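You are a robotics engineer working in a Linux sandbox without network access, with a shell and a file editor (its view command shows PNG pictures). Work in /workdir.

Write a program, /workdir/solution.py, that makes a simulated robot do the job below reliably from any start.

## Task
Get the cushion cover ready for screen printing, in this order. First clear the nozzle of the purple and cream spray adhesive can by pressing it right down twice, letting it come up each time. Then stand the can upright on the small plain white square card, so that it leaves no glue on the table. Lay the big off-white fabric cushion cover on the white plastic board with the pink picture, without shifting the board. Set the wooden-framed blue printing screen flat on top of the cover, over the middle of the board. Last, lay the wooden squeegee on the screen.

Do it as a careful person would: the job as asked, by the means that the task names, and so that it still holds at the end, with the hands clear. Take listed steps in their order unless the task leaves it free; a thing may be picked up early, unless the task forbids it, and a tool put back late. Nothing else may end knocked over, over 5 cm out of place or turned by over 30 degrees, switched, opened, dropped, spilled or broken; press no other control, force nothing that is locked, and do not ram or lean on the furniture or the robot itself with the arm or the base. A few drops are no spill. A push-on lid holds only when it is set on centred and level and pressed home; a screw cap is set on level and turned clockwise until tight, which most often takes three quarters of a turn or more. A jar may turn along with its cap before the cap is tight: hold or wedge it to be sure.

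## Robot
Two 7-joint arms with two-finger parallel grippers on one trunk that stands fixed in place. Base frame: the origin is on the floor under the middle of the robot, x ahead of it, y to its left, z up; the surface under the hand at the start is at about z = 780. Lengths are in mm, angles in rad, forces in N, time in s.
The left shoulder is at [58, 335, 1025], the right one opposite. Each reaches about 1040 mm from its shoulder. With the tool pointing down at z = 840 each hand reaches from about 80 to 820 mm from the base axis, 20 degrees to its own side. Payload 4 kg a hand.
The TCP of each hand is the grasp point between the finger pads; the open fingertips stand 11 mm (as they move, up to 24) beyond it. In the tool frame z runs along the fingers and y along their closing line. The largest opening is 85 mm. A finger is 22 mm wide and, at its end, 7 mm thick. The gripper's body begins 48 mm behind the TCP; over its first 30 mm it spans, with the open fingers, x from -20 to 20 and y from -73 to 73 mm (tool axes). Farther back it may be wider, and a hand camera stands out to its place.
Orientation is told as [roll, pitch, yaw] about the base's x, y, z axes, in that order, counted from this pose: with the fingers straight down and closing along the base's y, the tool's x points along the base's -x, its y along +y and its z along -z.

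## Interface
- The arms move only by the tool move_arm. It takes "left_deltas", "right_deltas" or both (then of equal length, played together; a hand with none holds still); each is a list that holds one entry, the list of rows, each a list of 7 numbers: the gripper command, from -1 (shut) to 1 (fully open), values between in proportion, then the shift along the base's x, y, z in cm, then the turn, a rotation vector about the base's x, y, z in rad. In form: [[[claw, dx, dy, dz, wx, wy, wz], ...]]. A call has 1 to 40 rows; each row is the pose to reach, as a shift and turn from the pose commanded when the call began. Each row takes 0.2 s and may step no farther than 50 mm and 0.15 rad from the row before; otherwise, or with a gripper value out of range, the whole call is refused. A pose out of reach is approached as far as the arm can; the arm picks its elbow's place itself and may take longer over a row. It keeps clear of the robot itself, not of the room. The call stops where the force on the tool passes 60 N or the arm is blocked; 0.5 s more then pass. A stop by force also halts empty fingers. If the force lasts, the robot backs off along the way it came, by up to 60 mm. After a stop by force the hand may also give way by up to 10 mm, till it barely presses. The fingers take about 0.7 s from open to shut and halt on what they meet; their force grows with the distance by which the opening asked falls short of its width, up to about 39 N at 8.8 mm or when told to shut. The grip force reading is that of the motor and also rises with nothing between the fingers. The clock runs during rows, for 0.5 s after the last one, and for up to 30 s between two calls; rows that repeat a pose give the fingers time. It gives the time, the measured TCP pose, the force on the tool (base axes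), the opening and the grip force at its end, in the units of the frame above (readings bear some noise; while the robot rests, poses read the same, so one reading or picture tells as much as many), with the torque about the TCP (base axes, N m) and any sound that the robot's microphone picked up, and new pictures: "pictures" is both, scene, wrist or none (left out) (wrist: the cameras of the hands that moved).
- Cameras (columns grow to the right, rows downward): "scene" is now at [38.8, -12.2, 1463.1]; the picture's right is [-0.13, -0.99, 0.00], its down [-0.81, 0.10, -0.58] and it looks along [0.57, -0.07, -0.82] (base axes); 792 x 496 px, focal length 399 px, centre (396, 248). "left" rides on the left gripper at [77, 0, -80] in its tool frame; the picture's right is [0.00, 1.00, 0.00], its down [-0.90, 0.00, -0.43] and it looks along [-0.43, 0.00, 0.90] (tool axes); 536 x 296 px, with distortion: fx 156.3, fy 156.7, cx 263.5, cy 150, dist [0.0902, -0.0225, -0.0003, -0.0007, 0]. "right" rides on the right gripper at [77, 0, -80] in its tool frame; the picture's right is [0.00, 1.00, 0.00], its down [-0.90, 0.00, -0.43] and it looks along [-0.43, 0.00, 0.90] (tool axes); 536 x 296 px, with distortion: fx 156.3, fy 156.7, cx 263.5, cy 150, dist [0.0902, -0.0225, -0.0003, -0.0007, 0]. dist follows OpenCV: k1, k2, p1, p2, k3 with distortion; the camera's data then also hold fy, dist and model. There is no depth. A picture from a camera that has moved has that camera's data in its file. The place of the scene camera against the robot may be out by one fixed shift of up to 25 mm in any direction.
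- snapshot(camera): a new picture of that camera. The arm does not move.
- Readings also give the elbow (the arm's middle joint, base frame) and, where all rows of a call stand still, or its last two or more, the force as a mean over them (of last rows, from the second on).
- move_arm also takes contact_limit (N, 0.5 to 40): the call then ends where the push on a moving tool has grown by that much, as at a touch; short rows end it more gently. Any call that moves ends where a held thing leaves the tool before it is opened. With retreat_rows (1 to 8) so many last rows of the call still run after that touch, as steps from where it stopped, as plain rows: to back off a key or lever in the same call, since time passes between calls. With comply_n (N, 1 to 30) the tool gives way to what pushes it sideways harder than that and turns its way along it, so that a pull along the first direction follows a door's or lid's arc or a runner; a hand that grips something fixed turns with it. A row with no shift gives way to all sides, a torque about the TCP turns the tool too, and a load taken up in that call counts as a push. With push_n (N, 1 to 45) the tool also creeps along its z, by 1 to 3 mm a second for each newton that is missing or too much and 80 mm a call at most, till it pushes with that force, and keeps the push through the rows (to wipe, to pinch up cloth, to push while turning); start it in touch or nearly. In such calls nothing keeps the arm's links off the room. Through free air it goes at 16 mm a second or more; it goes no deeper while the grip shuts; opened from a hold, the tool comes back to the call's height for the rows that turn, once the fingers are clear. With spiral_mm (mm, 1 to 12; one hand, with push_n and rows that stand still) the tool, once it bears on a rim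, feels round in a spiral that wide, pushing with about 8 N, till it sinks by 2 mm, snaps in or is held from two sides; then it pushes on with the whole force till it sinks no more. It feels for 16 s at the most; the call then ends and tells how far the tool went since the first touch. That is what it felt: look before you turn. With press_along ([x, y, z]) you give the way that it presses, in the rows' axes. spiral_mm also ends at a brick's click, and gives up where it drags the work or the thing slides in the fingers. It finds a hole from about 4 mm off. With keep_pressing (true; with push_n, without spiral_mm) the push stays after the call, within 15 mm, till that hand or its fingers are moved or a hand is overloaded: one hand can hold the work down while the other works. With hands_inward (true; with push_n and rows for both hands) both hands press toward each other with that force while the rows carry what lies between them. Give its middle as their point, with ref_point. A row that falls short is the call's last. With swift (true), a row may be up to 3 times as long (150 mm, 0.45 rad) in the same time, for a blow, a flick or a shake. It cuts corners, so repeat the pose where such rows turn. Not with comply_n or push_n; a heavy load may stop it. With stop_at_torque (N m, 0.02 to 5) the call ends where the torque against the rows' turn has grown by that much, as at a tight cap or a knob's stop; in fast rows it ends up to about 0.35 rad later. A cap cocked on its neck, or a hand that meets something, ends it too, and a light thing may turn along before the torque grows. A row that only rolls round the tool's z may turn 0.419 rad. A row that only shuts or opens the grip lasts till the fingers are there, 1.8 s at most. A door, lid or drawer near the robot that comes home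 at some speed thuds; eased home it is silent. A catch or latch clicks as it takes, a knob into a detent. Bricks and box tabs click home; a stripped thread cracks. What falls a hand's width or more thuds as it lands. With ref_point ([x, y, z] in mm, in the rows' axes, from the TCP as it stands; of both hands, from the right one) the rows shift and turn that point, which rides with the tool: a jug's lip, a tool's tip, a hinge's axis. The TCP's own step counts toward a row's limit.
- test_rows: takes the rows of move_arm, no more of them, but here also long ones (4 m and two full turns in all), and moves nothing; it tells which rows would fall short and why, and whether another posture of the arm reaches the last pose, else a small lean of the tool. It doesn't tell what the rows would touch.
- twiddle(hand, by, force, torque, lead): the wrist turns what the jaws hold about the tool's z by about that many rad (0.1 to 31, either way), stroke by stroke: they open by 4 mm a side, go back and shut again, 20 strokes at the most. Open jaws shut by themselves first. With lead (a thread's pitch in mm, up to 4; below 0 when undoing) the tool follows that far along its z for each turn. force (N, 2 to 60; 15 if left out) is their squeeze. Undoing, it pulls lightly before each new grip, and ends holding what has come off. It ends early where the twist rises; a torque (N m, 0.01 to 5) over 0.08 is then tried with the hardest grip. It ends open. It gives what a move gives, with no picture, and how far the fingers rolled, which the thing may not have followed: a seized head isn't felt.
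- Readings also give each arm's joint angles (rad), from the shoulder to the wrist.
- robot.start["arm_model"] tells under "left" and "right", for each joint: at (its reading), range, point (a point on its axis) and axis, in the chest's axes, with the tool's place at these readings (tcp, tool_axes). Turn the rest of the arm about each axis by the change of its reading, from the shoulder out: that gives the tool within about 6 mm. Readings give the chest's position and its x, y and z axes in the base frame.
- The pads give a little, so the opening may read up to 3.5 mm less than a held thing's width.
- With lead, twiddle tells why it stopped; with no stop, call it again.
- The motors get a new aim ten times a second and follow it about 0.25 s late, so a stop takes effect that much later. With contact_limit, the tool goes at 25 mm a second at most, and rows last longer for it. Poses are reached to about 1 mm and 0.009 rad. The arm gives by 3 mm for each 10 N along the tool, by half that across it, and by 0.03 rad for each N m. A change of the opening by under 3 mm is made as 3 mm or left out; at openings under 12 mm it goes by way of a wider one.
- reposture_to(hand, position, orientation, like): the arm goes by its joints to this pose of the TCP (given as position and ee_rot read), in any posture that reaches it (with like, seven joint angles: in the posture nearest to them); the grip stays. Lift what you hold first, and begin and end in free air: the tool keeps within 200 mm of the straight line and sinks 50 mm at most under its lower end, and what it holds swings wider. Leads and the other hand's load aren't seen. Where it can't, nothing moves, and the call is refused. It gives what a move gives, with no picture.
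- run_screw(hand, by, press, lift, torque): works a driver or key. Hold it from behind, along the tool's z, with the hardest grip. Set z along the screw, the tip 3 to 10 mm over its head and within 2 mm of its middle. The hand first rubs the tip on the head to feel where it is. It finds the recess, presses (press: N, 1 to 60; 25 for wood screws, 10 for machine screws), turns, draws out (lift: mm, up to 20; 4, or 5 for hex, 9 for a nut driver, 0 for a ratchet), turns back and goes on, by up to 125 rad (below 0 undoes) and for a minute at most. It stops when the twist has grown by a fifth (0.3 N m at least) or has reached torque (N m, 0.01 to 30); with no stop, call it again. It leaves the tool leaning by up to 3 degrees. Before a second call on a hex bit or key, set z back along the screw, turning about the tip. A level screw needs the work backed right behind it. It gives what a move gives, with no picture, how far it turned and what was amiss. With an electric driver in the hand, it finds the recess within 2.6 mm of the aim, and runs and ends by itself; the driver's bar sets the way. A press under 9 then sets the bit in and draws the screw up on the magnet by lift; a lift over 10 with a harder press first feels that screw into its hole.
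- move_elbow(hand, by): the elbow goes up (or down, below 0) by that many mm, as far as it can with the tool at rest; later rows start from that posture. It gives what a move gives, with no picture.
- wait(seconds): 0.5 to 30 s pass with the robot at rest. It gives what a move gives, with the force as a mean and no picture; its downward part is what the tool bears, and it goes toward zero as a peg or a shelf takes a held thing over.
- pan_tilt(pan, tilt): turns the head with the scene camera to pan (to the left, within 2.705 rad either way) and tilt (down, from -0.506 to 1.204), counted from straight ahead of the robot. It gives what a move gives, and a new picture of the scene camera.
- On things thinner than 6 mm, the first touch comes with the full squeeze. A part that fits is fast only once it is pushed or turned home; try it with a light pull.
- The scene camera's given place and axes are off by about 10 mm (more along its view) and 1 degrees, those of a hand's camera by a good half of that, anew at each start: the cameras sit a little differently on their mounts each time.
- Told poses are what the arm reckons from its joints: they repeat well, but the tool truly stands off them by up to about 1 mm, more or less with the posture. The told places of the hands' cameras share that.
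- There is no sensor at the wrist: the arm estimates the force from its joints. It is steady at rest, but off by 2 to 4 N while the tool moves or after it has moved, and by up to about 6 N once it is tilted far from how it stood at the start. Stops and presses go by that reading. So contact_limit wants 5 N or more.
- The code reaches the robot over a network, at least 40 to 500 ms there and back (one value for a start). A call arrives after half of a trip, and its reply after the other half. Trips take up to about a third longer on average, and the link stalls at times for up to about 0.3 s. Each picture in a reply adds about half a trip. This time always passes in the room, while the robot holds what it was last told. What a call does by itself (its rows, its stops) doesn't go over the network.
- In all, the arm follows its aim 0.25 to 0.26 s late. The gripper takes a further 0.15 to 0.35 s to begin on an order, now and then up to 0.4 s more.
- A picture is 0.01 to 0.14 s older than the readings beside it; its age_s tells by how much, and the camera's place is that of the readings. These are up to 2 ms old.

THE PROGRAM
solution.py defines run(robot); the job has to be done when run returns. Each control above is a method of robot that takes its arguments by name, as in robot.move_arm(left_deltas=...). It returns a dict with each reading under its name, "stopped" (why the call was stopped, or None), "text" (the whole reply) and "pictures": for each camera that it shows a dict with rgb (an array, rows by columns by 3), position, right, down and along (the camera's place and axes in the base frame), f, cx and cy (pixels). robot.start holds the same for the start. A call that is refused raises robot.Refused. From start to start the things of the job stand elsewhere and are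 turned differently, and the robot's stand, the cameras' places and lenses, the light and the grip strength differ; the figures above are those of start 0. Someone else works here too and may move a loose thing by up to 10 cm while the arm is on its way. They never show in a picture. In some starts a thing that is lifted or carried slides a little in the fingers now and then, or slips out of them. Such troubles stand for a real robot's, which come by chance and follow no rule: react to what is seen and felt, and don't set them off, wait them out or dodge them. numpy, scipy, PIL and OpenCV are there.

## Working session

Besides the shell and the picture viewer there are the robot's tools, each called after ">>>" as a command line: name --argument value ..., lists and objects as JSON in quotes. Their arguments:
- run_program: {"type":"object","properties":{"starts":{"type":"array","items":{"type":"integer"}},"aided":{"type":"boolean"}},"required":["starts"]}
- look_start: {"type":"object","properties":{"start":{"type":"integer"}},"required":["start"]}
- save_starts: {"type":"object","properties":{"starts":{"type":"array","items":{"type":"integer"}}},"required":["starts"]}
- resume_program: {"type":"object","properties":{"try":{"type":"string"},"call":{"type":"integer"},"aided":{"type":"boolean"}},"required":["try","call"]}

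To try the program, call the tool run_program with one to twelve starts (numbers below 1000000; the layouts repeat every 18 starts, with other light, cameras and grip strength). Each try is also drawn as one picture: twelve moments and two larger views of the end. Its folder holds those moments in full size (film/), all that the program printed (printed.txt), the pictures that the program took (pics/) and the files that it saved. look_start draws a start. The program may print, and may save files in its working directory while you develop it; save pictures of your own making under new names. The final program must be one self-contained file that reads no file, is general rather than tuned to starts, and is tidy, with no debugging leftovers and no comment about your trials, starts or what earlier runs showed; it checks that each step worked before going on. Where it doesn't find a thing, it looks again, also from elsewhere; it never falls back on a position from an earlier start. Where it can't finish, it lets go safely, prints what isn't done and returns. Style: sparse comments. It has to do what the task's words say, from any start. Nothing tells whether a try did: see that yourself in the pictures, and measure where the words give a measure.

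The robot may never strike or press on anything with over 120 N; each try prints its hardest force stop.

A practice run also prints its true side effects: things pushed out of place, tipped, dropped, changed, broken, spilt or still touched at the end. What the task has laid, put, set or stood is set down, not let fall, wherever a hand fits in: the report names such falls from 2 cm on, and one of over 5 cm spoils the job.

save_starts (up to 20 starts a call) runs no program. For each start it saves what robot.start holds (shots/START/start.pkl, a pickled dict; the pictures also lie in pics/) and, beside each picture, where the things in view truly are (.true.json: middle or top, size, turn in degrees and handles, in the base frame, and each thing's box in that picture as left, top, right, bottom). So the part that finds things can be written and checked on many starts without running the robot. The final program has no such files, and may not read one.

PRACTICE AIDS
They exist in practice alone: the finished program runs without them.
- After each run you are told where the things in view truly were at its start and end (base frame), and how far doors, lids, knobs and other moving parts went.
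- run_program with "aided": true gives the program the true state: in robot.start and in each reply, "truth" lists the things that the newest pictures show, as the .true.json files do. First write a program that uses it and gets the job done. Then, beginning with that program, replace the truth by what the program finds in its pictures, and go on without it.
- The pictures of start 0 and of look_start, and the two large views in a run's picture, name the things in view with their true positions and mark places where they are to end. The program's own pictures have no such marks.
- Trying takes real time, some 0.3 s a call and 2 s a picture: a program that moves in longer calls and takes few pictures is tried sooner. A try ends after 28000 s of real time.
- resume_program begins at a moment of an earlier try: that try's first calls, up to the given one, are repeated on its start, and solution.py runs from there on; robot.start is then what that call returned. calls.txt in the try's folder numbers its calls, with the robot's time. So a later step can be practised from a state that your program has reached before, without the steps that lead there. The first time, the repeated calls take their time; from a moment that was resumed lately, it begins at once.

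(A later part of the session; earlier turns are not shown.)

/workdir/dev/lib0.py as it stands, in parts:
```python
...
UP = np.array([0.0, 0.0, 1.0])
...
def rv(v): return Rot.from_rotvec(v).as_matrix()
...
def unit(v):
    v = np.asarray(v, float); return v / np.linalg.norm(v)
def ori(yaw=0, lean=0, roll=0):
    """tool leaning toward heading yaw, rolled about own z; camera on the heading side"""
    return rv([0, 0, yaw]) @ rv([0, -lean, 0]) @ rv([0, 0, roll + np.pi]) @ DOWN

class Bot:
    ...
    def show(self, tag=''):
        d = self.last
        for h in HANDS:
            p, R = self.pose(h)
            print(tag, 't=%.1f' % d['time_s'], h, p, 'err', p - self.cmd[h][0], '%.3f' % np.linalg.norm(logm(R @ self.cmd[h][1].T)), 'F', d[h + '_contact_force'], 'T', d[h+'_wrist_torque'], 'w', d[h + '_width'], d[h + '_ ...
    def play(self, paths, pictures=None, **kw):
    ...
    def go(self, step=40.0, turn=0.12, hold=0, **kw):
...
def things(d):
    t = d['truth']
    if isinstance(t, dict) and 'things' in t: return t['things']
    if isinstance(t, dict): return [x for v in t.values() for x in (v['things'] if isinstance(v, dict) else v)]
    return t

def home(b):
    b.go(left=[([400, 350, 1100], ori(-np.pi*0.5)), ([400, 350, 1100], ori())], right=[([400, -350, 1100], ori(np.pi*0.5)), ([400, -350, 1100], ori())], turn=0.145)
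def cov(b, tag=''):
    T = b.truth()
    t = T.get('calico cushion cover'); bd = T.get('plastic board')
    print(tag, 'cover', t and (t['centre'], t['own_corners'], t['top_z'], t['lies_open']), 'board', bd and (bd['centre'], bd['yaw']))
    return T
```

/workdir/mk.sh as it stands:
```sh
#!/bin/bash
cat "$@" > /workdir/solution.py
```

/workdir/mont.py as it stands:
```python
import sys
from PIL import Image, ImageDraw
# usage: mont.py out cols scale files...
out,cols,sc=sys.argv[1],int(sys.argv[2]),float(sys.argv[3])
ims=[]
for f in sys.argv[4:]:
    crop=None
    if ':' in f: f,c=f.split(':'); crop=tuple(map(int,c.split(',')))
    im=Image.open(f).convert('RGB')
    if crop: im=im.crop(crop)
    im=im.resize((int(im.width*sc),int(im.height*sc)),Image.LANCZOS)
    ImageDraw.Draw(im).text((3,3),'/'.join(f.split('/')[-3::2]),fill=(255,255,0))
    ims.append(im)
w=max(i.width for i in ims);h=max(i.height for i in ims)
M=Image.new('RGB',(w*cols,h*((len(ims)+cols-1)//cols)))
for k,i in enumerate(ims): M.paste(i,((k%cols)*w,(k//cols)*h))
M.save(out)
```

View /workdir/view/a.png

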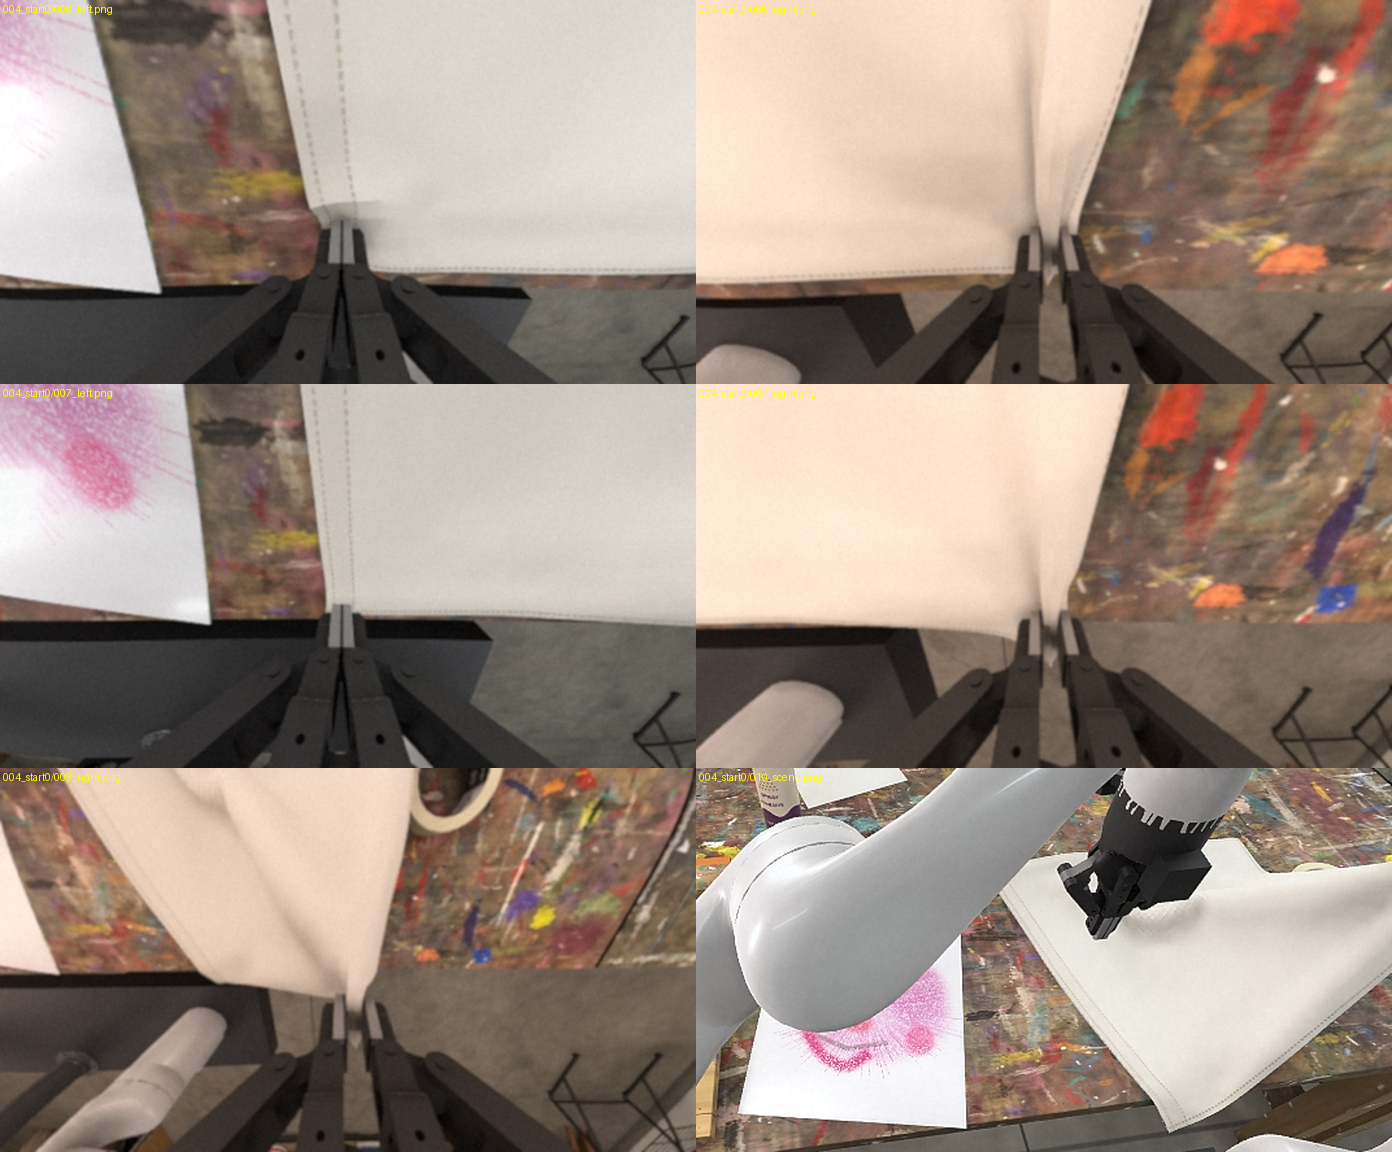

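```bash
cd /workdir; cat >> dev/lib0.py <<'E'

def tip(w):
    return 24 - 57.15 * (0.995 - np.sqrt(1 - (w / 114.3 - 0.103) ** 2))
def leaned(b, h, p, R, reach=712):
    sh = np.array([60, 335 if h == 'left' else -335, 1025.])
    d = p - sh; ax = unit(np.cross([d[0], d[1], 0], UP))
    for a in np.arange(0, 1.5, 0.02):
        Q = rv(ax * a) @ R
        if np.linalg.norm(p - 310 * Q[:, 2] - sh) < reach: break
    return Q
def pinch(b, G, w=85, push=6):
    c = w / 42.5 - 1
    b.go(**{h: [(np.r_[p, 900], R, c), (np.r_[p, 782 + tip(w) + 3], R, c)] for h, (p, R) in G.items()}); b.show('above')
    paths = {}
    for h, (p, R) in G.items():
        ws = [w] * 4 + list(np.linspace(w, 0, 7)[1:]) + [0] * 3
        paths[h] = [(b.cmd[h][0] + UP * (tip(ws[max(i-2,0)]) - tip(w)) * 0.7, R, x / 42.5 - 1) for i, x in enumerate(ws)]
    b.play(paths, push_n=push, pictures='wrist'); b.show('pinch')
E
cat > dev/e3.py <<'E'
def run(robot):
    t0=time.time()
    b = Bot(robot)
    T = {t['name']: t for t in things(robot.start)}
    C = np.array(T['calico cushion cover']['centre'][:2]); B = np.array(T['plastic board']['centre'][:2])
    home(b)
    if B[0] == 395: G = {'right': (C + [0, 183], ori(0))}
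    elif B[0] == 481: G = {'right': (C + [0, 212], ori(np.pi/2))}
    else: G = {'right': (C + [-130, 183], ori(0)), 'left': (C + [130, 183], ori(0))}
    print('real', time.time()-t0)
    pinch(b, G); print('real', time.time()-t0)
    P = {h: b.cmd[h] for h in G}
    D = np.r_[B - C, 0]
    def at(s, z): return {h: (p + s * D + UP * z, leaned(b, h, p + s * D + UP * z, R)) for h, (p, R) in P.items()}
    def via(*k): return {h: [at(*x)[h] for x in k] for h in P}
    b.go(**via((0.02, 40), (0.5, 40)), step=25, pictures='both'); b.show('half'); print('real', time.time()-t0)
    b.go(**via((0.75,40), (1, 40), (1.03, 6)), step=25, pictures='both'); b.show('end'); print('real', time.time()-t0)
    b.go(**{h: [(None, None, 0.5)] * 3 + [(b.cmd[h][0] + UP * 100, None, 0.5), (np.array([400, -300 if h=='right' else 400, 1050]), P[h][1], 1)] for h in P}); print('real', time.time()-t0)
    cov(b); print('real', time.time()-t0)
    robot.wait(seconds=2); print('real', time.time()-t0)
    robot.wait(seconds=2); print('real', time.time()-t0)
E
./mk.sh dev/lib0.py dev/e3.py
```

```text
(no output)
```

>>> run_program --starts '[1,8,14]' --aided true

```text
start 1: the program ran to its end; ended at 33 s after 9 calls; force stops 0; side effects: none; picture: runs/005_start1/film.png
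truly, at the start (base frame, mm): spray nozzle middle [777.0, -10.0, 1009.0], slid to -0.0 (shut 0.0, open 3.0); spray adhesive can middle [777.0, -10.0, 888.0], turned 164.0 degrees; test card middle [970.0, -135.0, 781.0], turned 21.0 degrees; calico cushion cover middle [433.0, -364.0, 781.0], its own corners [[676.0, -603.0, 782.0], [677.0, -133.0, 781.0], [190.0, -133.0, 782.0], [189.0, -600.0, 782.0]], 100% lying open; plastic board middle [395.0, 49.0, 781.0], turned -97.0 degrees; printing screen middle [466.0, 659.0, 791.0], turned 83.0 degrees; squeegee middle [640.0, 344.0, 791.0], turned 90.0 degrees
truly, at the end (base frame, mm): spray nozzle middle [777.0, -10.0, 1009.0], slid to -0.0 (shut 0.0, open 3.0); spray adhesive can middle [777.0, -10.0, 888.0], turned 164.0 degrees; test card middle [970.0, -135.0, 781.0], turned 21.0 degrees; calico cushion cover middle [402.0, 62.0, 787.0], its own corners [[587.0, -176.0, 782.0], [597.0, 154.0, 782.0], [228.0, 102.0, 782.0], [236.0, -186.0, 783.0]], 75% lying open; plastic board middle [395.0, 49.0, 781.0], turned -97.0 degrees; printing screen middle [466.0, 659.0, 791.0], turned 83.0 degrees; squeegee middle [640.0, 344.0, 791.0], turned 90.0 degrees
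truly, parts that move: spray nozzle slides from 0 (shut) to 3 (open) mm: -0 at the start, -0 to -0 on the way, -0 at the end
real 8.093172550201416
above t=7.9 left [ 400.   350.2 1100. ] err [0.  0.2 0. ] 0.004 F [-1.2, -0.8, -0.5] T [0.2, 0.06, 0.03] w 85.1 0.0 q [ 0.03  0.07  0.1   1.62 -0.01  1.46  0.07] 
above t=7.9 right [ 432.6 -181.5  795.3] err [-0.4  -0.5  -0.72] 0.004 F [1.7, 0.1, 0.0] T [0.07, 0.36, 0.22] w 85.1 0.0 q [ 0.51  0.6   0.19  2.   -0.2   0.57 -0.18] 
pinch t=12.6 left [ 399.9  350.3 1100. ] err [-0.1  0.3  0. ] 0.005 F [-1.5, -0.8, -0.4] T [0.19, 0.0, 0.02] w 85.1 0.1 q [ 0.03  0.07  0.1   1.62 -0.01  1.46  0.07] 
pinch t=12.6 right [ 434.3 -181.9  807.5] err [0. 0. 0.] 0.000 F [2.2, -0.5, 6.1] T [-0.18, 0.46, 0.01] w 8.7 24.2 q [ 0.52  0.57  0.2   1.99 -0.2   0.59 -0.19] 
real 119.29657673835754
half t=15.6 left [ 400.   350.3 1100. ] err [0.  0.3 0. ] 0.004 F [-1.5, -0.7, -0.2] T [0.15, 0.0, 0.03] w 85.1 0.1 q [ 0.03  0.07  0.1   1.62 -0.01  1.46  0.07] 
half t=15.6 right [413.9  25.8 844. ] err [-1.4  1.2 -3.5] 0.005 F [2.0, -0.9, 0.2] T [0.07, 0.33, 0.08] w 8.4 22.6 q [ 0.92  0.67  0.22  1.61 -0.17  0.88 -0.65] 
real 189.0021893978119
SHORT right [-0.96 -8.79 22.5 ] [-0.    0.01  0.01] 
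STOP None
end t=21.0 left [ 400.   350.4 1100. ] err [0.  0.4 0. ] 0.004 F [-1.4, -0.4, -0.4] T [0.09, -0.02, 0.06] w 85.1 0.1 q [ 0.03  0.07  0.1   1.62 -0.01  1.46  0.07] 
end t=21.0 right [394.2 234.7 836. ] err [0. 0. 0.] 0.000 F [2.8, -1.8, -2.0] T [0.23, 0.41, 0.19] w 8.4 22.5 q [ 0.81  1.11 -0.67  0.85  0.61  1.33 -1.31] 
real 254.64853024482727
real 301.87549448013306
 cover ([402.0, 62.0, 787.0], [[587.0, -176.0, 782.0], [597.0, 154.0, 782.0], [228.0, 102.0, 782.0], [236.0, -186.0, 783.0]], 815.0, 0.75) board ([395.0, 49.0, 781.0], -97.0)
real 304.1946384906769
real 308.5385663509369
real 312.2152054309845

start 8: the program ran to its end; ended at 32 s after 9 calls; force stops 0; side effects: none; picture: runs/005_start8/film.png
truly, at the start (base frame, mm): spray nozzle middle [751.0, 1.0, 1009.0], slid to -0.0 (shut 0.0, open 3.0); spray adhesive can middle [751.0, 1.0, 888.0], turned 90.0 degrees; test card middle [850.0, -409.0, 781.0], turned -12.0 degrees; calico cushion cover middle [433.0, -414.0, 781.0], its own corners [[676.0, -653.0, 782.0], [677.0, -183.0, 781.0], [190.0, -183.0, 782.0], [189.0, -650.0, 782.0]], 100% lying open; plastic board middle [481.0, 14.0, 781.0], turned 91.0 degrees; printing screen middle [371.0, 547.0, 791.0], turned -84.0 degrees; squeegee middle [640.0, 294.0, 791.0], turned 90.0 degrees
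truly, at the end (base frame, mm): spray nozzle middle [751.0, 1.0, 1009.0], slid to -0.0 (shut 0.0, open 3.0); spray adhesive can middle [751.0, 1.0, 888.0], turned 90.0 degrees; test card middle [850.0, -409.0, 781.0], turned -12.0 degrees; calico cushion cover middle [464.0, 22.0, 787.0], its own corners [[653.0, -231.0, 784.0], [630.0, 122.0, 782.0], [313.0, 200.0, 781.0], [231.0, -181.0, 789.0]], 79% lying open; plastic board middle [481.0, 14.0, 781.0], turned 91.0 degrees; printing screen middle [371.0, 547.0, 791.0], turned -84.0 degrees; squeegee middle [640.0, 294.0, 791.0], turned 90.0 degrees
truly, parts that move: spray nozzle slides from 0 (shut) to 3 (open) mm: -0 at the start, -0 to -0 on the way, -0 at the end
real 9.73759651184082
above t=9.1 left [ 400.2  349.8 1099.9] err [ 0.2 -0.2 -0.1] 0.003 F [1.0, 1.4, -1.2] T [-0.43, 0.26, 0.15] w 85.3 0.0 q [-0.01  0.07  0.07  1.62 -0.01  1.46  0.07] 
above t=9.1 right [ 432.3 -202.3  795.6] err [-0.7  -0.3  -0.42] 0.007 F [-0.4, 2.1, 0.4] T [-0.23, -0.13, -0.01] w 85.3 0.0 q [ 0.38  0.59  0.07  2.02 -0.07  0.54  1.3 ] 
pinch t=13.2 left [ 400.   349.8 1100. ] err [ 0.  -0.2  0. ] 0.003 F [0.6, 1.8, -1.4] T [-0.44, 0.13, 0.14] w 85.3 0.1 q [-0.01  0.07  0.07  1.62 -0.01  1.46  0.07] 
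pinch t=13.2 right [ 433.3 -202.7  807. ] err [0. 0. 0.] 0.000 F [-0.9, 2.0, 9.6] T [-0.26, -0.1, 0.02] w 6.5 6.8 q [ 0.37  0.56  0.06  2.01 -0.06  0.57  1.3 ] 
real 114.36495232582092
half t=16.1 left [ 400.1  349.8 1100. ] err [ 0.1 -0.2  0. ] 0.003 F [0.8, 0.9, -0.9] T [-0.3, 0.18, 0.11] w 85.3 0.1 q [-0.01  0.07  0.07  1.62 -0.01  1.46  0.07] 
half t=16.1 right [455.9  12.3 843.6] err [-1.4  1.  -3.4] 0.006 F [-0.1, 1.3, 0.0] T [-0.13, -0.09, -0.03] w 5.4 4.8 q [ 0.75  0.71  0.07  1.51 -0.06  0.93  0.9 ] 
real 186.57954478263855
end t=19.4 left [ 400.1  349.7 1100. ] err [ 0.1 -0.3  0. ] 0.003 F [1.1, 1.5, -0.8] T [-0.44, 0.24, 0.06] w 85.3 0.0 q [-0.01  0.07  0.07  1.62 -0.01  1.46  0.07] 
end t=19.4 right [482.2 239.1 810.1] err [-0.54  0.96 -2.9 ] 0.007 F [-1.5, 0.5, 2.5] T [-0.16, -0.4, 0.05] w 5.4 5.2 q [ 0.95  1.21  0.06  0.54 -0.06  1.38  0.66] 
real 228.58520793914795
real 288.1306130886078
 cover ([464.0, 22.0, 787.0], [[653.0, -231.0, 784.0], [630.0, 122.0, 782.0], [313.0, 200.0, 781.0], [231.0, -181.0, 789.0]], 819.0, 0.79) board ([481.0, 14.0, 781.0], 91.0)
real 290.3074917793274
real 294.3355257511139
real 297.95718002319336

start 14: the program crashed; ended at 7 s after 3 calls; force stops 0; side effects: none; picture: runs/005_start14/film.png
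truly, at the start (base frame, mm): spray nozzle middle [938.0, 134.0, 1009.0], slid to -0.0 (shut 0.0, open 3.0); spray adhesive can middle [938.0, 134.0, 888.0], turned -154.0 degrees; test card middle [919.0, -56.0, 781.0], turned -68.0 degrees; calico cushion cover middle [433.0, -314.0, 781.0], its own corners [[676.0, -553.0, 782.0], [677.0, -83.0, 781.0], [191.0, -83.0, 782.0], [189.0, -550.0, 782.0]], 100% lying open; plastic board middle [356.0, 177.0, 781.0], turned -90.0 degrees; printing screen middle [464.0, 663.0, 791.0], turned 90.0 degrees; squeegee middle [640.0, 394.0, 791.0], turned 90.0 degrees; masking tape roll middle [443.0, -629.0, 803.0], turned 110.0 degrees
truly, at the end (base frame, mm): spray nozzle middle [938.0, 134.0, 1009.0], slid to -0.0 (shut 0.0, open 3.0); spray adhesive can middle [938.0, 134.0, 888.0], turned -154.0 degrees; test card middle [919.0, -56.0, 781.0], turned -68.0 degrees; calico cushion cover middle [433.0, -314.0, 781.0], its own corners [[676.0, -553.0, 782.0], [677.0, -83.0, 781.0], [191.0, -83.0, 782.0], [189.0, -550.0, 782.0]], 100% lying open; plastic board middle [356.0, 177.0, 781.0], turned -90.0 degrees; printing screen middle [464.0, 663.0, 791.0], turned 90.0 degrees; squeegee middle [640.0, 394.0, 791.0], turned 90.0 degrees; masking tape roll middle [443.0, -629.0, 803.0], turned 110.0 degrees
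truly, parts that move: spray nozzle slides from 0 (shut) to 3 (open) mm: -0 at the start, -0 to -0 on the way, -0 at the end
SHORT left [-19.  -21.6  23.4] [-0.   -0.   -1.85] 
SHORT right [ -5.7 -29.1  17.8] [-0.   -0.    1.95] 
STOP None
real 5.776049375534058
SHORT left [-171.7   432.7   314.68] [ 0.    0.   -1.75] 
SHORT right [  89.7  -247.5   319.68] [-0.   -0.    1.93] 
STOP None
above t=6.5 left [ 391.3  301.7 1110.7] err [0. 0. 0.] 0.000 F [0.6, 0.8, 0.5] T [0.11, -0.02, 0.0] w 85.1 0.2 q [ 0.21  0.04  0.13  1.61 -0.    1.49  1.67] 
above t=6.5 right [ 392.7 -378.5 1115.7] err [0. 0. 0.] 0.000 F [-0.4, -0.4, 1.0] T [-0.1, -0.02, 0.0] w 85.1 0.0 q [ 0.78  0.89  2.24  1.61 -0.76  2.05 -3.06] 
Traceback (most recent call last):
  File "solution.py", line 126, in run
    pinch(b, G); print('real', time.time()-t0)
    ~~~~~^^^^^^
  File "solution.py", line 115, in pinch
    b.play(paths, push_n=push, pictures='wrist'); b.show('pinch')
    ~~~~~~^^^^^^^^^^^^^^^^^^^^^^^^^^^^^^^^^^^^^^
  File "solution.py", line 44, in play
    self.last = self.r.move_arm(**a, **kw)
                ~~~~~~~~~~~~~~~^^^^^^^^^^^
Refused: row 1 steps farther than a row can; nothing moved
```

```bash
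cd /workdir; ls runs; for r in runs/00[5-7]*; do echo $r; cut -c1-200 $r/printed.txt; cat $r/calls.txt | tr '\n' ';'; ls $r/pics/*.png | xargs -n1 basename | tr '\n' ' '; done
```

```text
002_start0
003_start0
004_start0
005_start1
005_start14
005_start8
runs/005_start1
real 8.093172550201416
above t=7.9 left [ 400.   350.2 1100. ] err [0.  0.2 0. ] 0.004 F [-1.2, -0.8, -0.5] T [0.2, 0.06, 0.03] w 85.1 0.0 q [ 0.03  0.07  0.1   1.62 -0.01  1.46  0.07] 
above t=7.9 right [ 432.6 -181.5  795.3] err [-0.4  -0.5  -0.72] 0.004 F [1.7, 0.1, 0.0] T [0.07, 0.36, 0.22] w 85.1 0.0 q [ 0.51  0.6   0.19  2.   -0.2   0.57 -0.18] 
pinch t=12.6 left [ 399.9  350.3 1100. ] err [-0.1  0.3  0. ] 0.005 F [-1.5, -0.8, -0.4] T [0.19, 0.0, 0.02] w 85.1 0.1 q [ 0.03  0.07  0.1   1.62 -0.01  1.46  0.07] 
pinch t=12.6 right [ 434.3 -181.9  807.5] err [0. 0. 0.] 0.000 F [2.2, -0.5, 6.1] T [-0.18, 0.46, 0.01] w 8.7 24.2 q [ 0.52  0.57  0.2   1.99 -0.2   0.59 -0.19] 
real 119.29657673835754
half t=15.6 left [ 400.   350.3 1100. ] err [0.  0.3 0. ] 0.004 F [-1.5, -0.7, -0.2] T [0.15, 0.0, 0.03] w 85.1 0.1 q [ 0.03  0.07  0.1   1.62 -0.01  1.46  0.07] 
half t=15.6 right [413.9  25.8 844. ] err [-1.4  1.2 -3.5] 0.005 F [2.0, -0.9, 0.2] T [0.07, 0.33, 0.08] w 8.4 22.6 q [ 0.92  0.67  0.22  1.61 -0.17  0.88 -0.65] 
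real 189.0021893978119
SHORT right [-0.96 -8.79 22.5 ] [-0.    0.01  0.01] 
STOP None
end t=21.0 left [ 400.   350.4 1100. ] err [0.  0.4 0. ] 0.004 F [-1.4, -0.4, -0.4] T [0.09, -0.02, 0.06] w 85.1 0.1 q [ 0.03  0.07  0.1   1.62 -0.01  1.46  0.07] 
end t=21.0 right [394.2 234.7 836. ] err [0. 0. 0.] 0.000 F [2.8, -1.8, -2.0] T [0.23, 0.41, 0.19] w 8.4 22.5 q [ 0.81  1.11 -0.67  0.85  0.61  1.33 -1.31] 
real 254.64853024482727
real 301.87549448013306
 cover ([402.0, 62.0, 787.0], [[587.0, -176.0, 782.0], [597.0, 154.0, 782.0], [228.0, 102.0, 782.0], [236.0, -186.0, 783.0]], 815.0, 0.75) board ([395.0, 49.0, 781.0], -97.0)
real 304.1946384906769
real 308.5385663509369
real 312.2152054309845
1 5.1 s move_arm;2 7.9 s move_arm;3 12.6 s move_arm;4 15.6 s move_arm;5 21.0 s move_arm;6 27.1 s move_arm;7 27.4 s snapshot;8 30.4 s wait;9 33.2 s wait;000_left.png 000_right.png 000_scene.png 004_right.png 006_right.png 006_scene.png 007_right.png 007_scene.png 010_scene.png runs/005_start14
SHORT left [-19.  -21.6  23.4] [-0.   -0.   -1.85] 
SHORT right [ -5.7 -29.1  17.8] [-0.   -0.    1.95] 
STOP None
real 5.776049375534058
SHORT left [-171.7   432.7   314.68] [ 0.    0.   -1.75] 
SHORT right [  89.7  -247.5   319.68] [-0.   -0.    1.93] 
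STOP None
above t=6.5 left [ 391.3  301.7 1110.7] err [0. 0. 0.] 0.000 F [0.6, 0.8, 0.5] T [0.11, -0.02, 0.0] w 85.1 0.2 q [ 0.21  0.04  0.13  1.61 -0.    1.49  1.67] 
above t=6.5 right [ 392.7 -378.5 1115.7] err [0. 0. 0.] 0.000 F [-0.4, -0.4, 1.0] T [-0.1, -0.02, 0.0] w 85.1 0.0 q [ 0.78  0.89  2.24  1.61 -0.76  2.05 -3.06] 
Traceback (most recent call last):
  File "solution.py", line 126, in run
    pinch(b, G); print('real', time.time()-t0)
    ~~~~~^^^^^^
  File "solution.py", line 115, in pinch
    b.play(paths, push_n=push, pictures='wrist'); b.show('pinch')
    ~~~~~~^^^^^^^^^^^^^^^^^^^^^^^^^^^^^^^^^^^^^^
  File "solution.py", line 44, in play
    self.last = self.r.move_arm(**a, **kw)
                ~~~~~~~~~~~~~~~^^^^^^^^^^^
Refused: row 1 steps farther than a row can; nothing moved
1 3.2 s move_arm;2 6.5 s move_arm;000_left.png 000_right.png 000_scene.png runs/005_start8
real 9.73759651184082
above t=9.1 left [ 400.2  349.8 1099.9] err [ 0.2 -0.2 -0.1] 0.003 F [1.0, 1.4, -1.2] T [-0.43, 0.26, 0.15] w 85.3 0.0 q [-0.01  0.07  0.07  1.62 -0.01  1.46  0.07] 
above t=9.1 right [ 432.3 -202.3  795.6] err [-0.7  -0.3  -0.42] 0.007 F [-0.4, 2.1, 0.4] T [-0.23, -0.13, -0.01] w 85.3 0.0 q [ 0.38  0.59  0.07  2.02 -0.07  0.54  1.3 ] 
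pinch t=13.2 left [ 400.   349.8 1100. ] err [ 0.  -0.2  0. ] 0.003 F [0.6, 1.8, -1.4] T [-0.44, 0.13, 0.14] w 85.3 0.1 q [-0.01  0.07  0.07  1.62 -0.01  1.46  0.07] 
pinch t=13.2 right [ 433.3 -202.7  807. ] err [0. 0. 0.] 0.000 F [-0.9, 2.0, 9.6] T [-0.26, -0.1, 0.02] w 6.5 6.8 q [ 0.37  0.56  0.06  2.01 -0.06  0.57  1.3 ] 
real 114.36495232582092
half t=16.1 left [ 400.1  349.8 1100. ] err [ 0.1 -0.2  0. ] 0.003 F [0.8, 0.9, -0.9] T [-0.3, 0.18, 0.11] w 85.3 0.1 q [-0.01  0.07  0.07  1.62 -0.01  1.46  0.07] 
half t=16.1 right [455.9  12.3 843.6] err [-1.4  1.  -3.4] 0.006 F [-0.1, 1.3, 0.0] T [-0.13, -0.09, -0.03] w 5.4 4.8 q [ 0.75  0.71  0.07  1.51 -0.06  0.93  0.9 ] 
real 186.57954478263855
end t=19.4 left [ 400.1  349.7 1100. ] err [ 0.1 -0.3  0. ] 0.003 F [1.1, 1.5, -0.8] T [-0.44, 0.24, 0.06] w 85.3 0.0 q [-0.01  0.07  0.07  1.62 -0.01  1.46  0.07] 
end t=19.4 right [482.2 239.1 810.1] err [-0.54  0.96 -2.9 ] 0.007 F [-1.5, 0.5, 2.5] T [-0.16, -0.4, 0.05] w 5.4 5.2 q [ 0.95  1.21  0.06  0.54 -0.06  1.38  0.66] 
real 228.58520793914795
real 288.1306130886078
 cover ([464.0, 22.0, 787.0], [[653.0, -231.0, 784.0], [630.0, 122.0, 782.0], [313.0, 200.0, 781.0], [231.0, -181.0, 789.0]], 819.0, 0.79) board ([481.0, 14.0, 781.0], 91.0)
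real 290.3074917793274
real 294.3355257511139
real 297.95718002319336
1 5.0 s move_arm;2 9.1 s move_arm;3 13.2 s move_arm;4 16.1 s move_arm;5 19.4 s move_arm;6 26.3 s move_arm;7 26.5 s snapshot;8 29.2 s wait;9 31.8 s wait;000_left.png 000_right.png 000_scene.png 004_right.png 006_right.png 006_scene.png 007_right.png 007_scene.png 010_scene.png 
```

```bash
cd /workdir; A=runs/005_start1/pics; B=runs/005_start8/pics; c=:200,150,700,496; python3 mont.py view/a.png 3 1.0 $A/006_scene.png$c $A/007_scene.png$c $A/010_scene.png$c $B/006_scene.png$c $B/007_scene.png$c $B/010_scene.png$c $A/004_right.png $B/004_right.png $B/006_right.png
```

```text
(no output)
```

View /workdir/view/a.png

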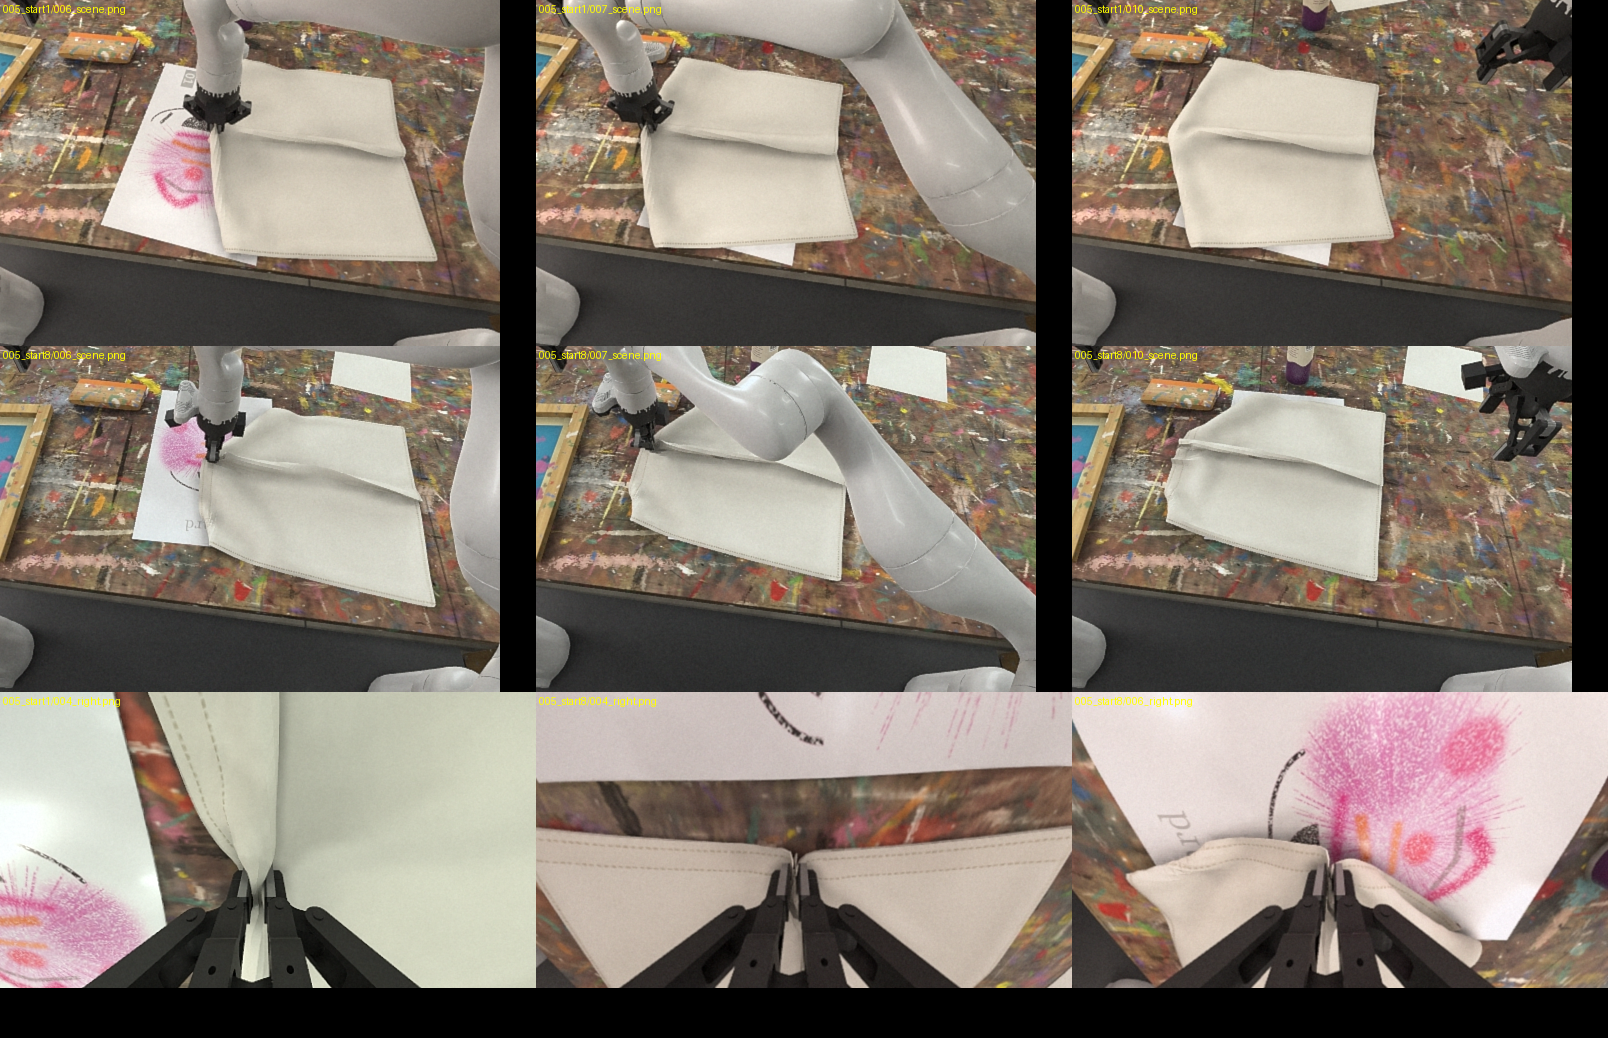

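```bash
cd /workdir; cat > dev/lib1.py <<'E'
import time
import numpy as np
import cv2
from scipy.spatial.transform import Rotation as Rot

np.set_printoptions(precision=2, suppress=True, linewidth=200)
HANDS = ("left", "right")
UP = np.array([0.0, 0.0, 1.0])
DOWN = np.diag([-1.0, 1.0, -1.0])
OUT = np.diag([1.0, -1.0, -1.0])
TABLE = 780.0
SH = {'left': np.array([60, 335, 1025.]), 'right': np.array([60, -335, 1025.])}

def rv(v): return Rot.from_rotvec(v).as_matrix()
def logm(R): return Rot.from_matrix(R).as_rotvec()
def norm(v): return float(np.linalg.norm(v))
def unit(v): return np.asarray(v, float) / norm(v)
def way(a): return np.array([np.cos(a), np.sin(a), 0.0])
def heading(v): return float(np.arctan2(v[1], v[0]))
def wrap(a, period=2 * np.pi): return (a + period / 2) % period - period / 2
def at(xy, z): return np.array([xy[0], xy[1], z], float)
def ori(twist, lean=0.0, toward=None):
    return rv(lean * np.cross(way(twist if toward is None else toward), UP)) @ rv(twist * UP) @ OUT
def split(R):
    z = R[:, 2]; ax = np.cross(-UP, z)
    swing = ax / (norm(ax) + 1e-12) * np.arctan2(norm(ax), -z[2])
    return swing, heading((rv(-swing) @ R)[:, 0])
def tip(w): return 24 - 57.15 * (0.995 - np.sqrt(1 - (w / 114.3 - 0.103) ** 2))

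class Bot:
    def __init__(self, robot):
        self.r = robot; self.last = robot.start; self.t0 = time.time()
        self.jaw = {h: (85.0 if self.last[h + '_width'] > 80 else 0.0) for h in HANDS}
    def pose(self, h):
        d = self.last
        return np.array(d[h + "_position"], float), Rot.from_euler("xyz", d[h + "_ee_rot"]).as_matrix() @ DOWN
    def show(self, tag, *hs):
        d = self.last
        for h in hs or HANDS:
            p, R = self.pose(h)
            print(tag, 't%.0f/%.0f' % (d['time_s'], time.time() - self.t0), h[0], p.round(1), 'F', d[h + '_contact_force'], 'T', d[h+'_wrist_torque'], 'w', d[h + '_width'], d[h + '_finger_force'], 'q', np.array(d[h + '_joint angles']).round(1), (d['stopped'] or '')[:40], [(k, v) for k, v in d.items() if 'sound' in k or 'hear' in k] or '')
    def plan(self, goals, step=45.0, turn=0.14, hold=0):
        goals = {h: (g if isinstance(g, list) else [g]) for h, g in goals.items()}
        paths = {h: [] for h in goals}
        now = {h: (*self.pose(h), self.jaw[h]) for h in goals}
        for k in range(max(map(len, goals.values()))):
            to, n = {}, 1
            for h, g in goals.items():
                w = tuple(g[min(k, len(g) - 1)]) + (None, None)
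                to[h] = tuple(now[h][i] if w[i] is None else w[i] for i in range(3))
            def blend(h, s):
                (s0, t0), (s1, t1) = split(now[h][1]), split(to[h][1])
                a0, a1 = (heading(x[h][0] - SH[h]) for x in (now, to))
                t0, t1 = a0 + wrap(t0 - a0), a1 + wrap(t1 - a1)
                return now[h][0] + s * (to[h][0] - now[h][0]), rv(s0 + s * (s1 - s0)) @ ori(t0 + s * (t1 - t0)), to[h][2]
            for h in goals:
                Rs = [blend(h, s)[1] for s in np.linspace(0, 1, 9)]
                ang = 8 * max(norm(logm(a @ b.T)) for a, b in zip(Rs, Rs[1:]))
                n = max(n, int(np.ceil(norm(to[h][0] - now[h][0]) / step)), int(np.ceil(ang / turn)))
            for h in goals: paths[h] += [blend(h, i / n) for i in range(1, n + 1)]
            now = to
        return {h: v + v[-1:] * hold for h, v in paths.items()}
    def rows(self, paths, i=0):
        a = {}
        for h, v in paths.items():
            p0, R0 = self.pose(h)
            a[h + "_deltas"] = [[[float(c / 42.5 - 1), *map(float, (p - p0) / 10), *map(float, logm(R @ R0.T))] for p, R, c in v[i:i + 40]]]
        return a
    def play(self, paths, pictures=None, **kw):
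        n = len(next(iter(paths.values())))
        for i in range(0, n, 40):
            a = self.rows(paths, i)
            if pictures and i + 40 >= n: a['pictures'] = pictures
            self.last = self.r.move_arm(**a, **kw)
            ok = not self.last['stopped']
            for h, v in paths.items():
                p, R, self.jaw[h] = v[min(i + 39, n - 1)]
                pm, Rm = self.pose(h)
                if ok and 'push_n' not in kw and (norm(pm - p) > 10 or norm(logm(Rm @ R.T)) > 0.08):
                    print('SHORT', h, pm - p, logm(Rm @ R.T), [l for l in self.last['text'].split('\n') if 'short' in l]); ok = False
            if not ok: return False
        return True
    def go(self, step=45.0, turn=0.14, hold=0, **kw):
        return self.play(self.plan({h: kw.pop(h) for h in HANDS if h in kw}, step, turn, hold), **kw)
    def truth(self, cam='scene'):
        self.last = self.r.snapshot(camera=cam)
        return {t['name'].split()[-1]: t for t in self.last['truth']}
    def home(self):
        for h, s in (('left', 1), ('right', -1)):
            self.last = self.r.reposture_to(hand=h, position=[400, 400 * s, 1130], orientation=[0, 0, np.pi], like=[0, 0.1, 0, 1.5, 0, 1.5, 0])
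def leaned(h, p, twist, reach=705):
    d = p - SH[h]
    for a in np.arange(0, 1.5, 0.02):
        Q = ori(twist, a, heading(d))
        if norm(p - 310 * Q[:, 2] - SH[h]) < reach: break
    return Q
def brief(t): return t and (t['centre'], t.get('yaw'), t.get('tilt'), t.get('foot_top_z'))
E
cat > dev/e4.py <<'E'
def run(robot):
    b = Bot(robot)
    T = {t['name'].split()[-1]: t for t in robot.start['truth']}
    b.home(); b.show('home')
    T.update(b.truth())
    can = np.array(T['can']['centre']); card = np.array(T['card']['centre'])
    h = min(HANDS, key=lambda h: max(norm(can - SH[h]), norm(card - SH[h])))
    a = heading(can - SH[h]); R = ori(a, np.pi / 2); d = way(a)
    b.go(**{h: (at(can, 1060) - 100 * d, R, 85)}, pictures='both'); b.show('look', h)
    b.go(**{h: [(None, None, 0), (at(can, 1036) - 8 * d, R, 0)]}, pictures='both'); b.show('over', h)
    for dz in (1027, 1024, 1021, 1018):
        p = b.pose(h)[0]
        b.go(**{h: (p - [0, 0, 9 if dz == 1027 else 3], None)}, hold=2, step=3); b.show('press', h)
    b.go(**{h: (at(can, 1036) - 8 * d, R, 0)}, hold=2); b.show('up', h)
    b.go(**{h: (at(can, 1010) - 8 * d, R, 0)}, step=2, contact_limit=20); b.show('press2', h); print(b.last['text'][-300:])
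    b.go(**{h: (at(can, 1040) - 8 * d, R, 0)}, hold=2); b.show('up', h)
    print(brief(b.truth().get('can')))
    R = ori(a, 1.35)
    b.go(**{h: [(at(can, 1040) - 100 * d, R, 85), (at(can, 930) - 100 * d, R, 85)]}, pictures='wrist')
    b.go(**{h: [(at(can, 920), R, 85), (None, None, 0)]}, step=25, hold=4, pictures='wrist'); b.show('grip', h)
    R2 = ori(heading(card - SH[h]), 1.35)
    b.go(**{h: [(at(can, 940), R), (at(card, 940), R2)]}, step=30, hold=2, pictures='both'); b.show('carried', h)
    b.go(**{h: (at(card, 912), R2)}, step=3, contact_limit=5); b.show('down', h)
    b.go(**{h: [(None, None, 85)] * 5 + [(b.pose(h)[0] - 100 * R2[:, 2], R2), (at([400, SH[h][1]], 1130), ori(0))]}); b.show('back', h)
    T.update(b.truth()); print(brief(T['can']))
    h = 'left'
    S = np.array(T['screen']['centre']); sy = np.radians(T['screen']['yaw'])
    long = T['board']['centre'][1] > 0
    opts = [(S + way(sy + k * np.pi / 2) * (133 if k % 2 == 0 else 173), sy + k * np.pi / 2) for k in range(4) if (k % 2 == 0) == long]
    p, n = min(opts, key=lambda o: abs(norm((o[0] - SH[h])[:2]) - 450))
    a = heading(p - SH[h]); tw = a + wrap(n + np.pi / 2 - a, np.pi); R = ori(tw)
    b.go(**{h: [(at(p, 900), R, 65), (at(p, 809), R, 65)]}, pictures='wrist')
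    b.go(**{h: (None, None, 0)}, hold=4); b.show('sgrip', h)
    b.go(**{h: (at(p, 870), R)}, step=10, hold=4, pictures='both'); b.show('slift', h)
    print([brief(t) for t in b.last['truth'] if 'screen' in t['name']])
    b.last = robot.wait(seconds=3); print(brief(b.truth().get('screen')))
    b.go(**{h: (at(p, 809), R)}, step=10); b.show('sdown', h)
    b.go(**{h: [(None, None, 65)] * 4 + [(at(p, 900), R)]})
    Q = np.array(T['squeegee']['centre'])
    b.go(**{h: (at(Q, 850) + [0, 160, 0], ori(-np.pi / 2, 0.9), 85)}, pictures='wrist')
    b.go(**{h: (at(Q, 825) + [-10, 110, 0], ori(-np.pi / 2, 1.2), 85)}, pictures='wrist')
    b.go(**{h: (at(Q, 870) + [-10, 0, 0], ori(-np.pi / 2), 85)}, pictures='wrist'); b.show('sq', h)
    b.go(**{h: (at(Q, 808) + [-10, 0, 0], ori(-np.pi / 2), 85)}, pictures='wrist', contact_limit=6); b.show('sq', h)
    b.go(**{h: (None, None, 0)}, hold=4, pictures='wrist'); b.show('sqgrip', h)
    b.go(**{h: (at(Q, 870) + [-10, 0, 0], None)}, step=15, hold=3, pictures='both'); b.show('sqlift', h)
    print([brief(t) for t in b.last['truth'] if 'squee' in t['name']])
    b.go(**{h: (at(Q, 809) + [-10, 0, 0], None)}, step=15)
    b.go(**{h: [(None, None, 85)] * 4 + [(at(Q, 900), None)]})
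E
./mk.sh dev/lib1.py dev/e4.py
```

```text
(no output)
```

>>> run_program --starts '[0,13]' --aided true

```text
start 0: the program crashed; ended at 16 s after 3 calls; force stops 0; side effects: none; picture: runs/006_start0/film.png
truly, at the start (base frame, mm): spray nozzle middle [784.0, 55.0, 1009.0], slid to -0.0 (shut 0.0, open 3.0); spray adhesive can middle [784.0, 55.0, 888.0], turned -113.0 degrees; test card middle [983.0, -60.0, 781.0], turned 106.0 degrees; calico cushion cover middle [483.0, -464.0, 781.0], its own corners [[726.0, -703.0, 782.0], [727.0, -233.0, 781.0], [240.0, -233.0, 782.0], [239.0, -700.0, 782.0]], 100% lying open; plastic board middle [446.0, -48.0, 781.0], turned -101.0 degrees; printing screen middle [399.0, 346.0, 791.0], turned -1.0 degrees; squeegee middle [690.0, 244.0, 791.0], turned 90.0 degrees
truly, at the end (base frame, mm): spray nozzle middle [784.0, 55.0, 1009.0], slid to -0.0 (shut 0.0, open 3.0); spray adhesive can middle [784.0, 55.0, 888.0], turned -113.0 degrees; test card middle [983.0, -60.0, 781.0], turned 106.0 degrees; calico cushion cover middle [483.0, -464.0, 781.0], its own corners [[726.0, -703.0, 782.0], [727.0, -233.0, 781.0], [240.0, -233.0, 782.0], [239.0, -700.0, 782.0]], 100% lying open; plastic board middle [446.0, -48.0, 781.0], turned -101.0 degrees; printing screen middle [399.0, 346.0, 791.0], turned -1.0 degrees; squeegee middle [690.0, 244.0, 791.0], turned 90.0 degrees
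truly, parts that move: spray nozzle slides from 0 (shut) to 3 (open) mm: -0 at the start, -0 to -0 on the way, -0 at the end
home t15/19 l [ 399.7  400.  1130.3] F [0.5, 0.2, 1.3] T [-0.03, 0.07, -0.06] w 85.2 0.0 q [-0.2  0.1 -0.   1.5 -0.   1.6  0.2]  
home t15/19 r [ 400.  -400.4 1130.1] F [0.4, 1.8, 0.8] T [-0.2, 0.25, 0.04] w 85.2 0.2 q [-0.1  0.1  0.1  1.5 -0.   1.6  0.2]  
Traceback (most recent call last):
  File "solution.py", line 106, in run
    b.go(**{h: (at(can, 1060) - 100 * d, R, 85)}, pictures='both'); b.show('look', h)
    ~~~~^^^^^^^^^^^^^^^^^^^^^^^^^^^^^^^^^^^^^^^^^^^^^^^^^^^^^^^^^^
  File "solution.py", line 84, in go
    return self.play(self.plan({h: kw.pop(h) for h in HANDS if h in kw}, step, turn, hold), **kw)
                     ~~~~~~~~~^^^^^^^^^^^^^^^^^^^^^^^^^^^^^^^^^^^^^^^^^^^^^^^^^^^^^^^^^^^^
  File "solution.py", line 45, in plan
    now = {h: (*self.pose(h), self.jaw[h]) for h in goals}
                ~~~~~~~~~^^^
  File "solution.py", line 36, in pose
    return np.array(d[h + "_position"], float), Rot.from_euler("xyz", d[h + "_ee_rot"]).as_matrix() @ DOWN
                    ~^^^^^^^^^^^^^^^^^
KeyError: 'right_position'

start 13: the program crashed; ended at 16 s after 3 calls; force stops 0; side effects: none; picture: runs/006_start13/film.png
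truly, at the start (base frame, mm): spray nozzle middle [803.0, 121.0, 1009.0], slid to -0.0 (shut 0.0, open 3.0); spray adhesive can middle [803.0, 121.0, 888.0], turned 6.0 degrees; test card middle [1007.0, -10.0, 781.0], turned -156.0 degrees; calico cushion cover middle [533.0, -314.0, 781.0], its own corners [[776.0, -553.0, 782.0], [777.0, -83.0, 781.0], [291.0, -83.0, 782.0], [289.0, -550.0, 782.0]], 100% lying open; plastic board middle [546.0, 134.0, 781.0], turned 90.0 degrees; printing screen middle [467.0, 519.0, 791.0], turned -172.0 degrees; squeegee middle [740.0, 394.0, 791.0], turned 90.0 degrees
truly, at the end (base frame, mm): spray nozzle middle [803.0, 121.0, 1009.0], slid to -0.0 (shut 0.0, open 3.0); spray adhesive can middle [803.0, 121.0, 888.0], turned 6.0 degrees; test card middle [1007.0, -10.0, 781.0], turned -156.0 degrees; calico cushion cover middle [533.0, -314.0, 781.0], its own corners [[776.0, -553.0, 782.0], [777.0, -83.0, 781.0], [291.0, -83.0, 782.0], [289.0, -550.0, 782.0]], 100% lying open; plastic board middle [546.0, 134.0, 781.0], turned 90.0 degrees; printing screen middle [467.0, 519.0, 791.0], turned -172.0 degrees; squeegee middle [740.0, 394.0, 791.0], turned 90.0 degrees; masking tape roll middle [543.0, -629.0, 803.0], turned 110.0 degrees
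truly, parts that move: spray nozzle slides from 0 (shut) to 3 (open) mm: -0 at the start, -0 to -0 on the way, -0 at the end
home t16/20 l [ 400.4  399.8 1130.4] F [-0.8, 1.8, 0.3] T [-0.33, -0.12, 0.07] w 85.3 0.1 q [-0.1  0.1  0.1  1.5 -0.   1.6  0.2]  
home t16/20 r [ 399.6 -399.9 1130.3] F [0.4, -0.3, 1.1] T [0.1, 0.06, -0.09] w 85.3 0.0 q [-0.1  0.1  0.2  1.5 -0.   1.6  0.2]  
Traceback (most recent call last):
  File "solution.py", line 106, in run
    b.go(**{h: (at(can, 1060) - 100 * d, R, 85)}, pictures='both'); b.show('look', h)
    ~~~~^^^^^^^^^^^^^^^^^^^^^^^^^^^^^^^^^^^^^^^^^^^^^^^^^^^^^^^^^^
  File "solution.py", line 84, in go
    return self.play(self.plan({h: kw.pop(h) for h in HANDS if h in kw}, step, turn, hold), **kw)
                     ~~~~~~~~~^^^^^^^^^^^^^^^^^^^^^^^^^^^^^^^^^^^^^^^^^^^^^^^^^^^^^^^^^^^^
  File "solution.py", line 45, in plan
    now = {h: (*self.pose(h), self.jaw[h]) for h in goals}
                ~~~~~~~~~^^^
  File "solution.py", line 36, in pose
    return np.array(d[h + "_position"], float), Rot.from_euler("xyz", d[h + "_ee_rot"]).as_matrix() @ DOWN
                    ~^^^^^^^^^^^^^^^^^
KeyError: 'right_position'
```

```bash
cd /workdir; python3 - <<'E'
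s=open('dev/lib1.py').read()
s=s.replace("""        self.last = self.r.snapshot(camera=cam)
        return {t['name'].split()[-1]: t for t in self.last['truth']}""","""        d = self.r.snapshot(camera=cam)
        return {t['name'].split()[-1]: t for t in d['truth']}""")
open('dev/lib1.py','w').write(s)
E
./mk.sh dev/lib1.py dev/e4.py
```

```text
(no output)
```

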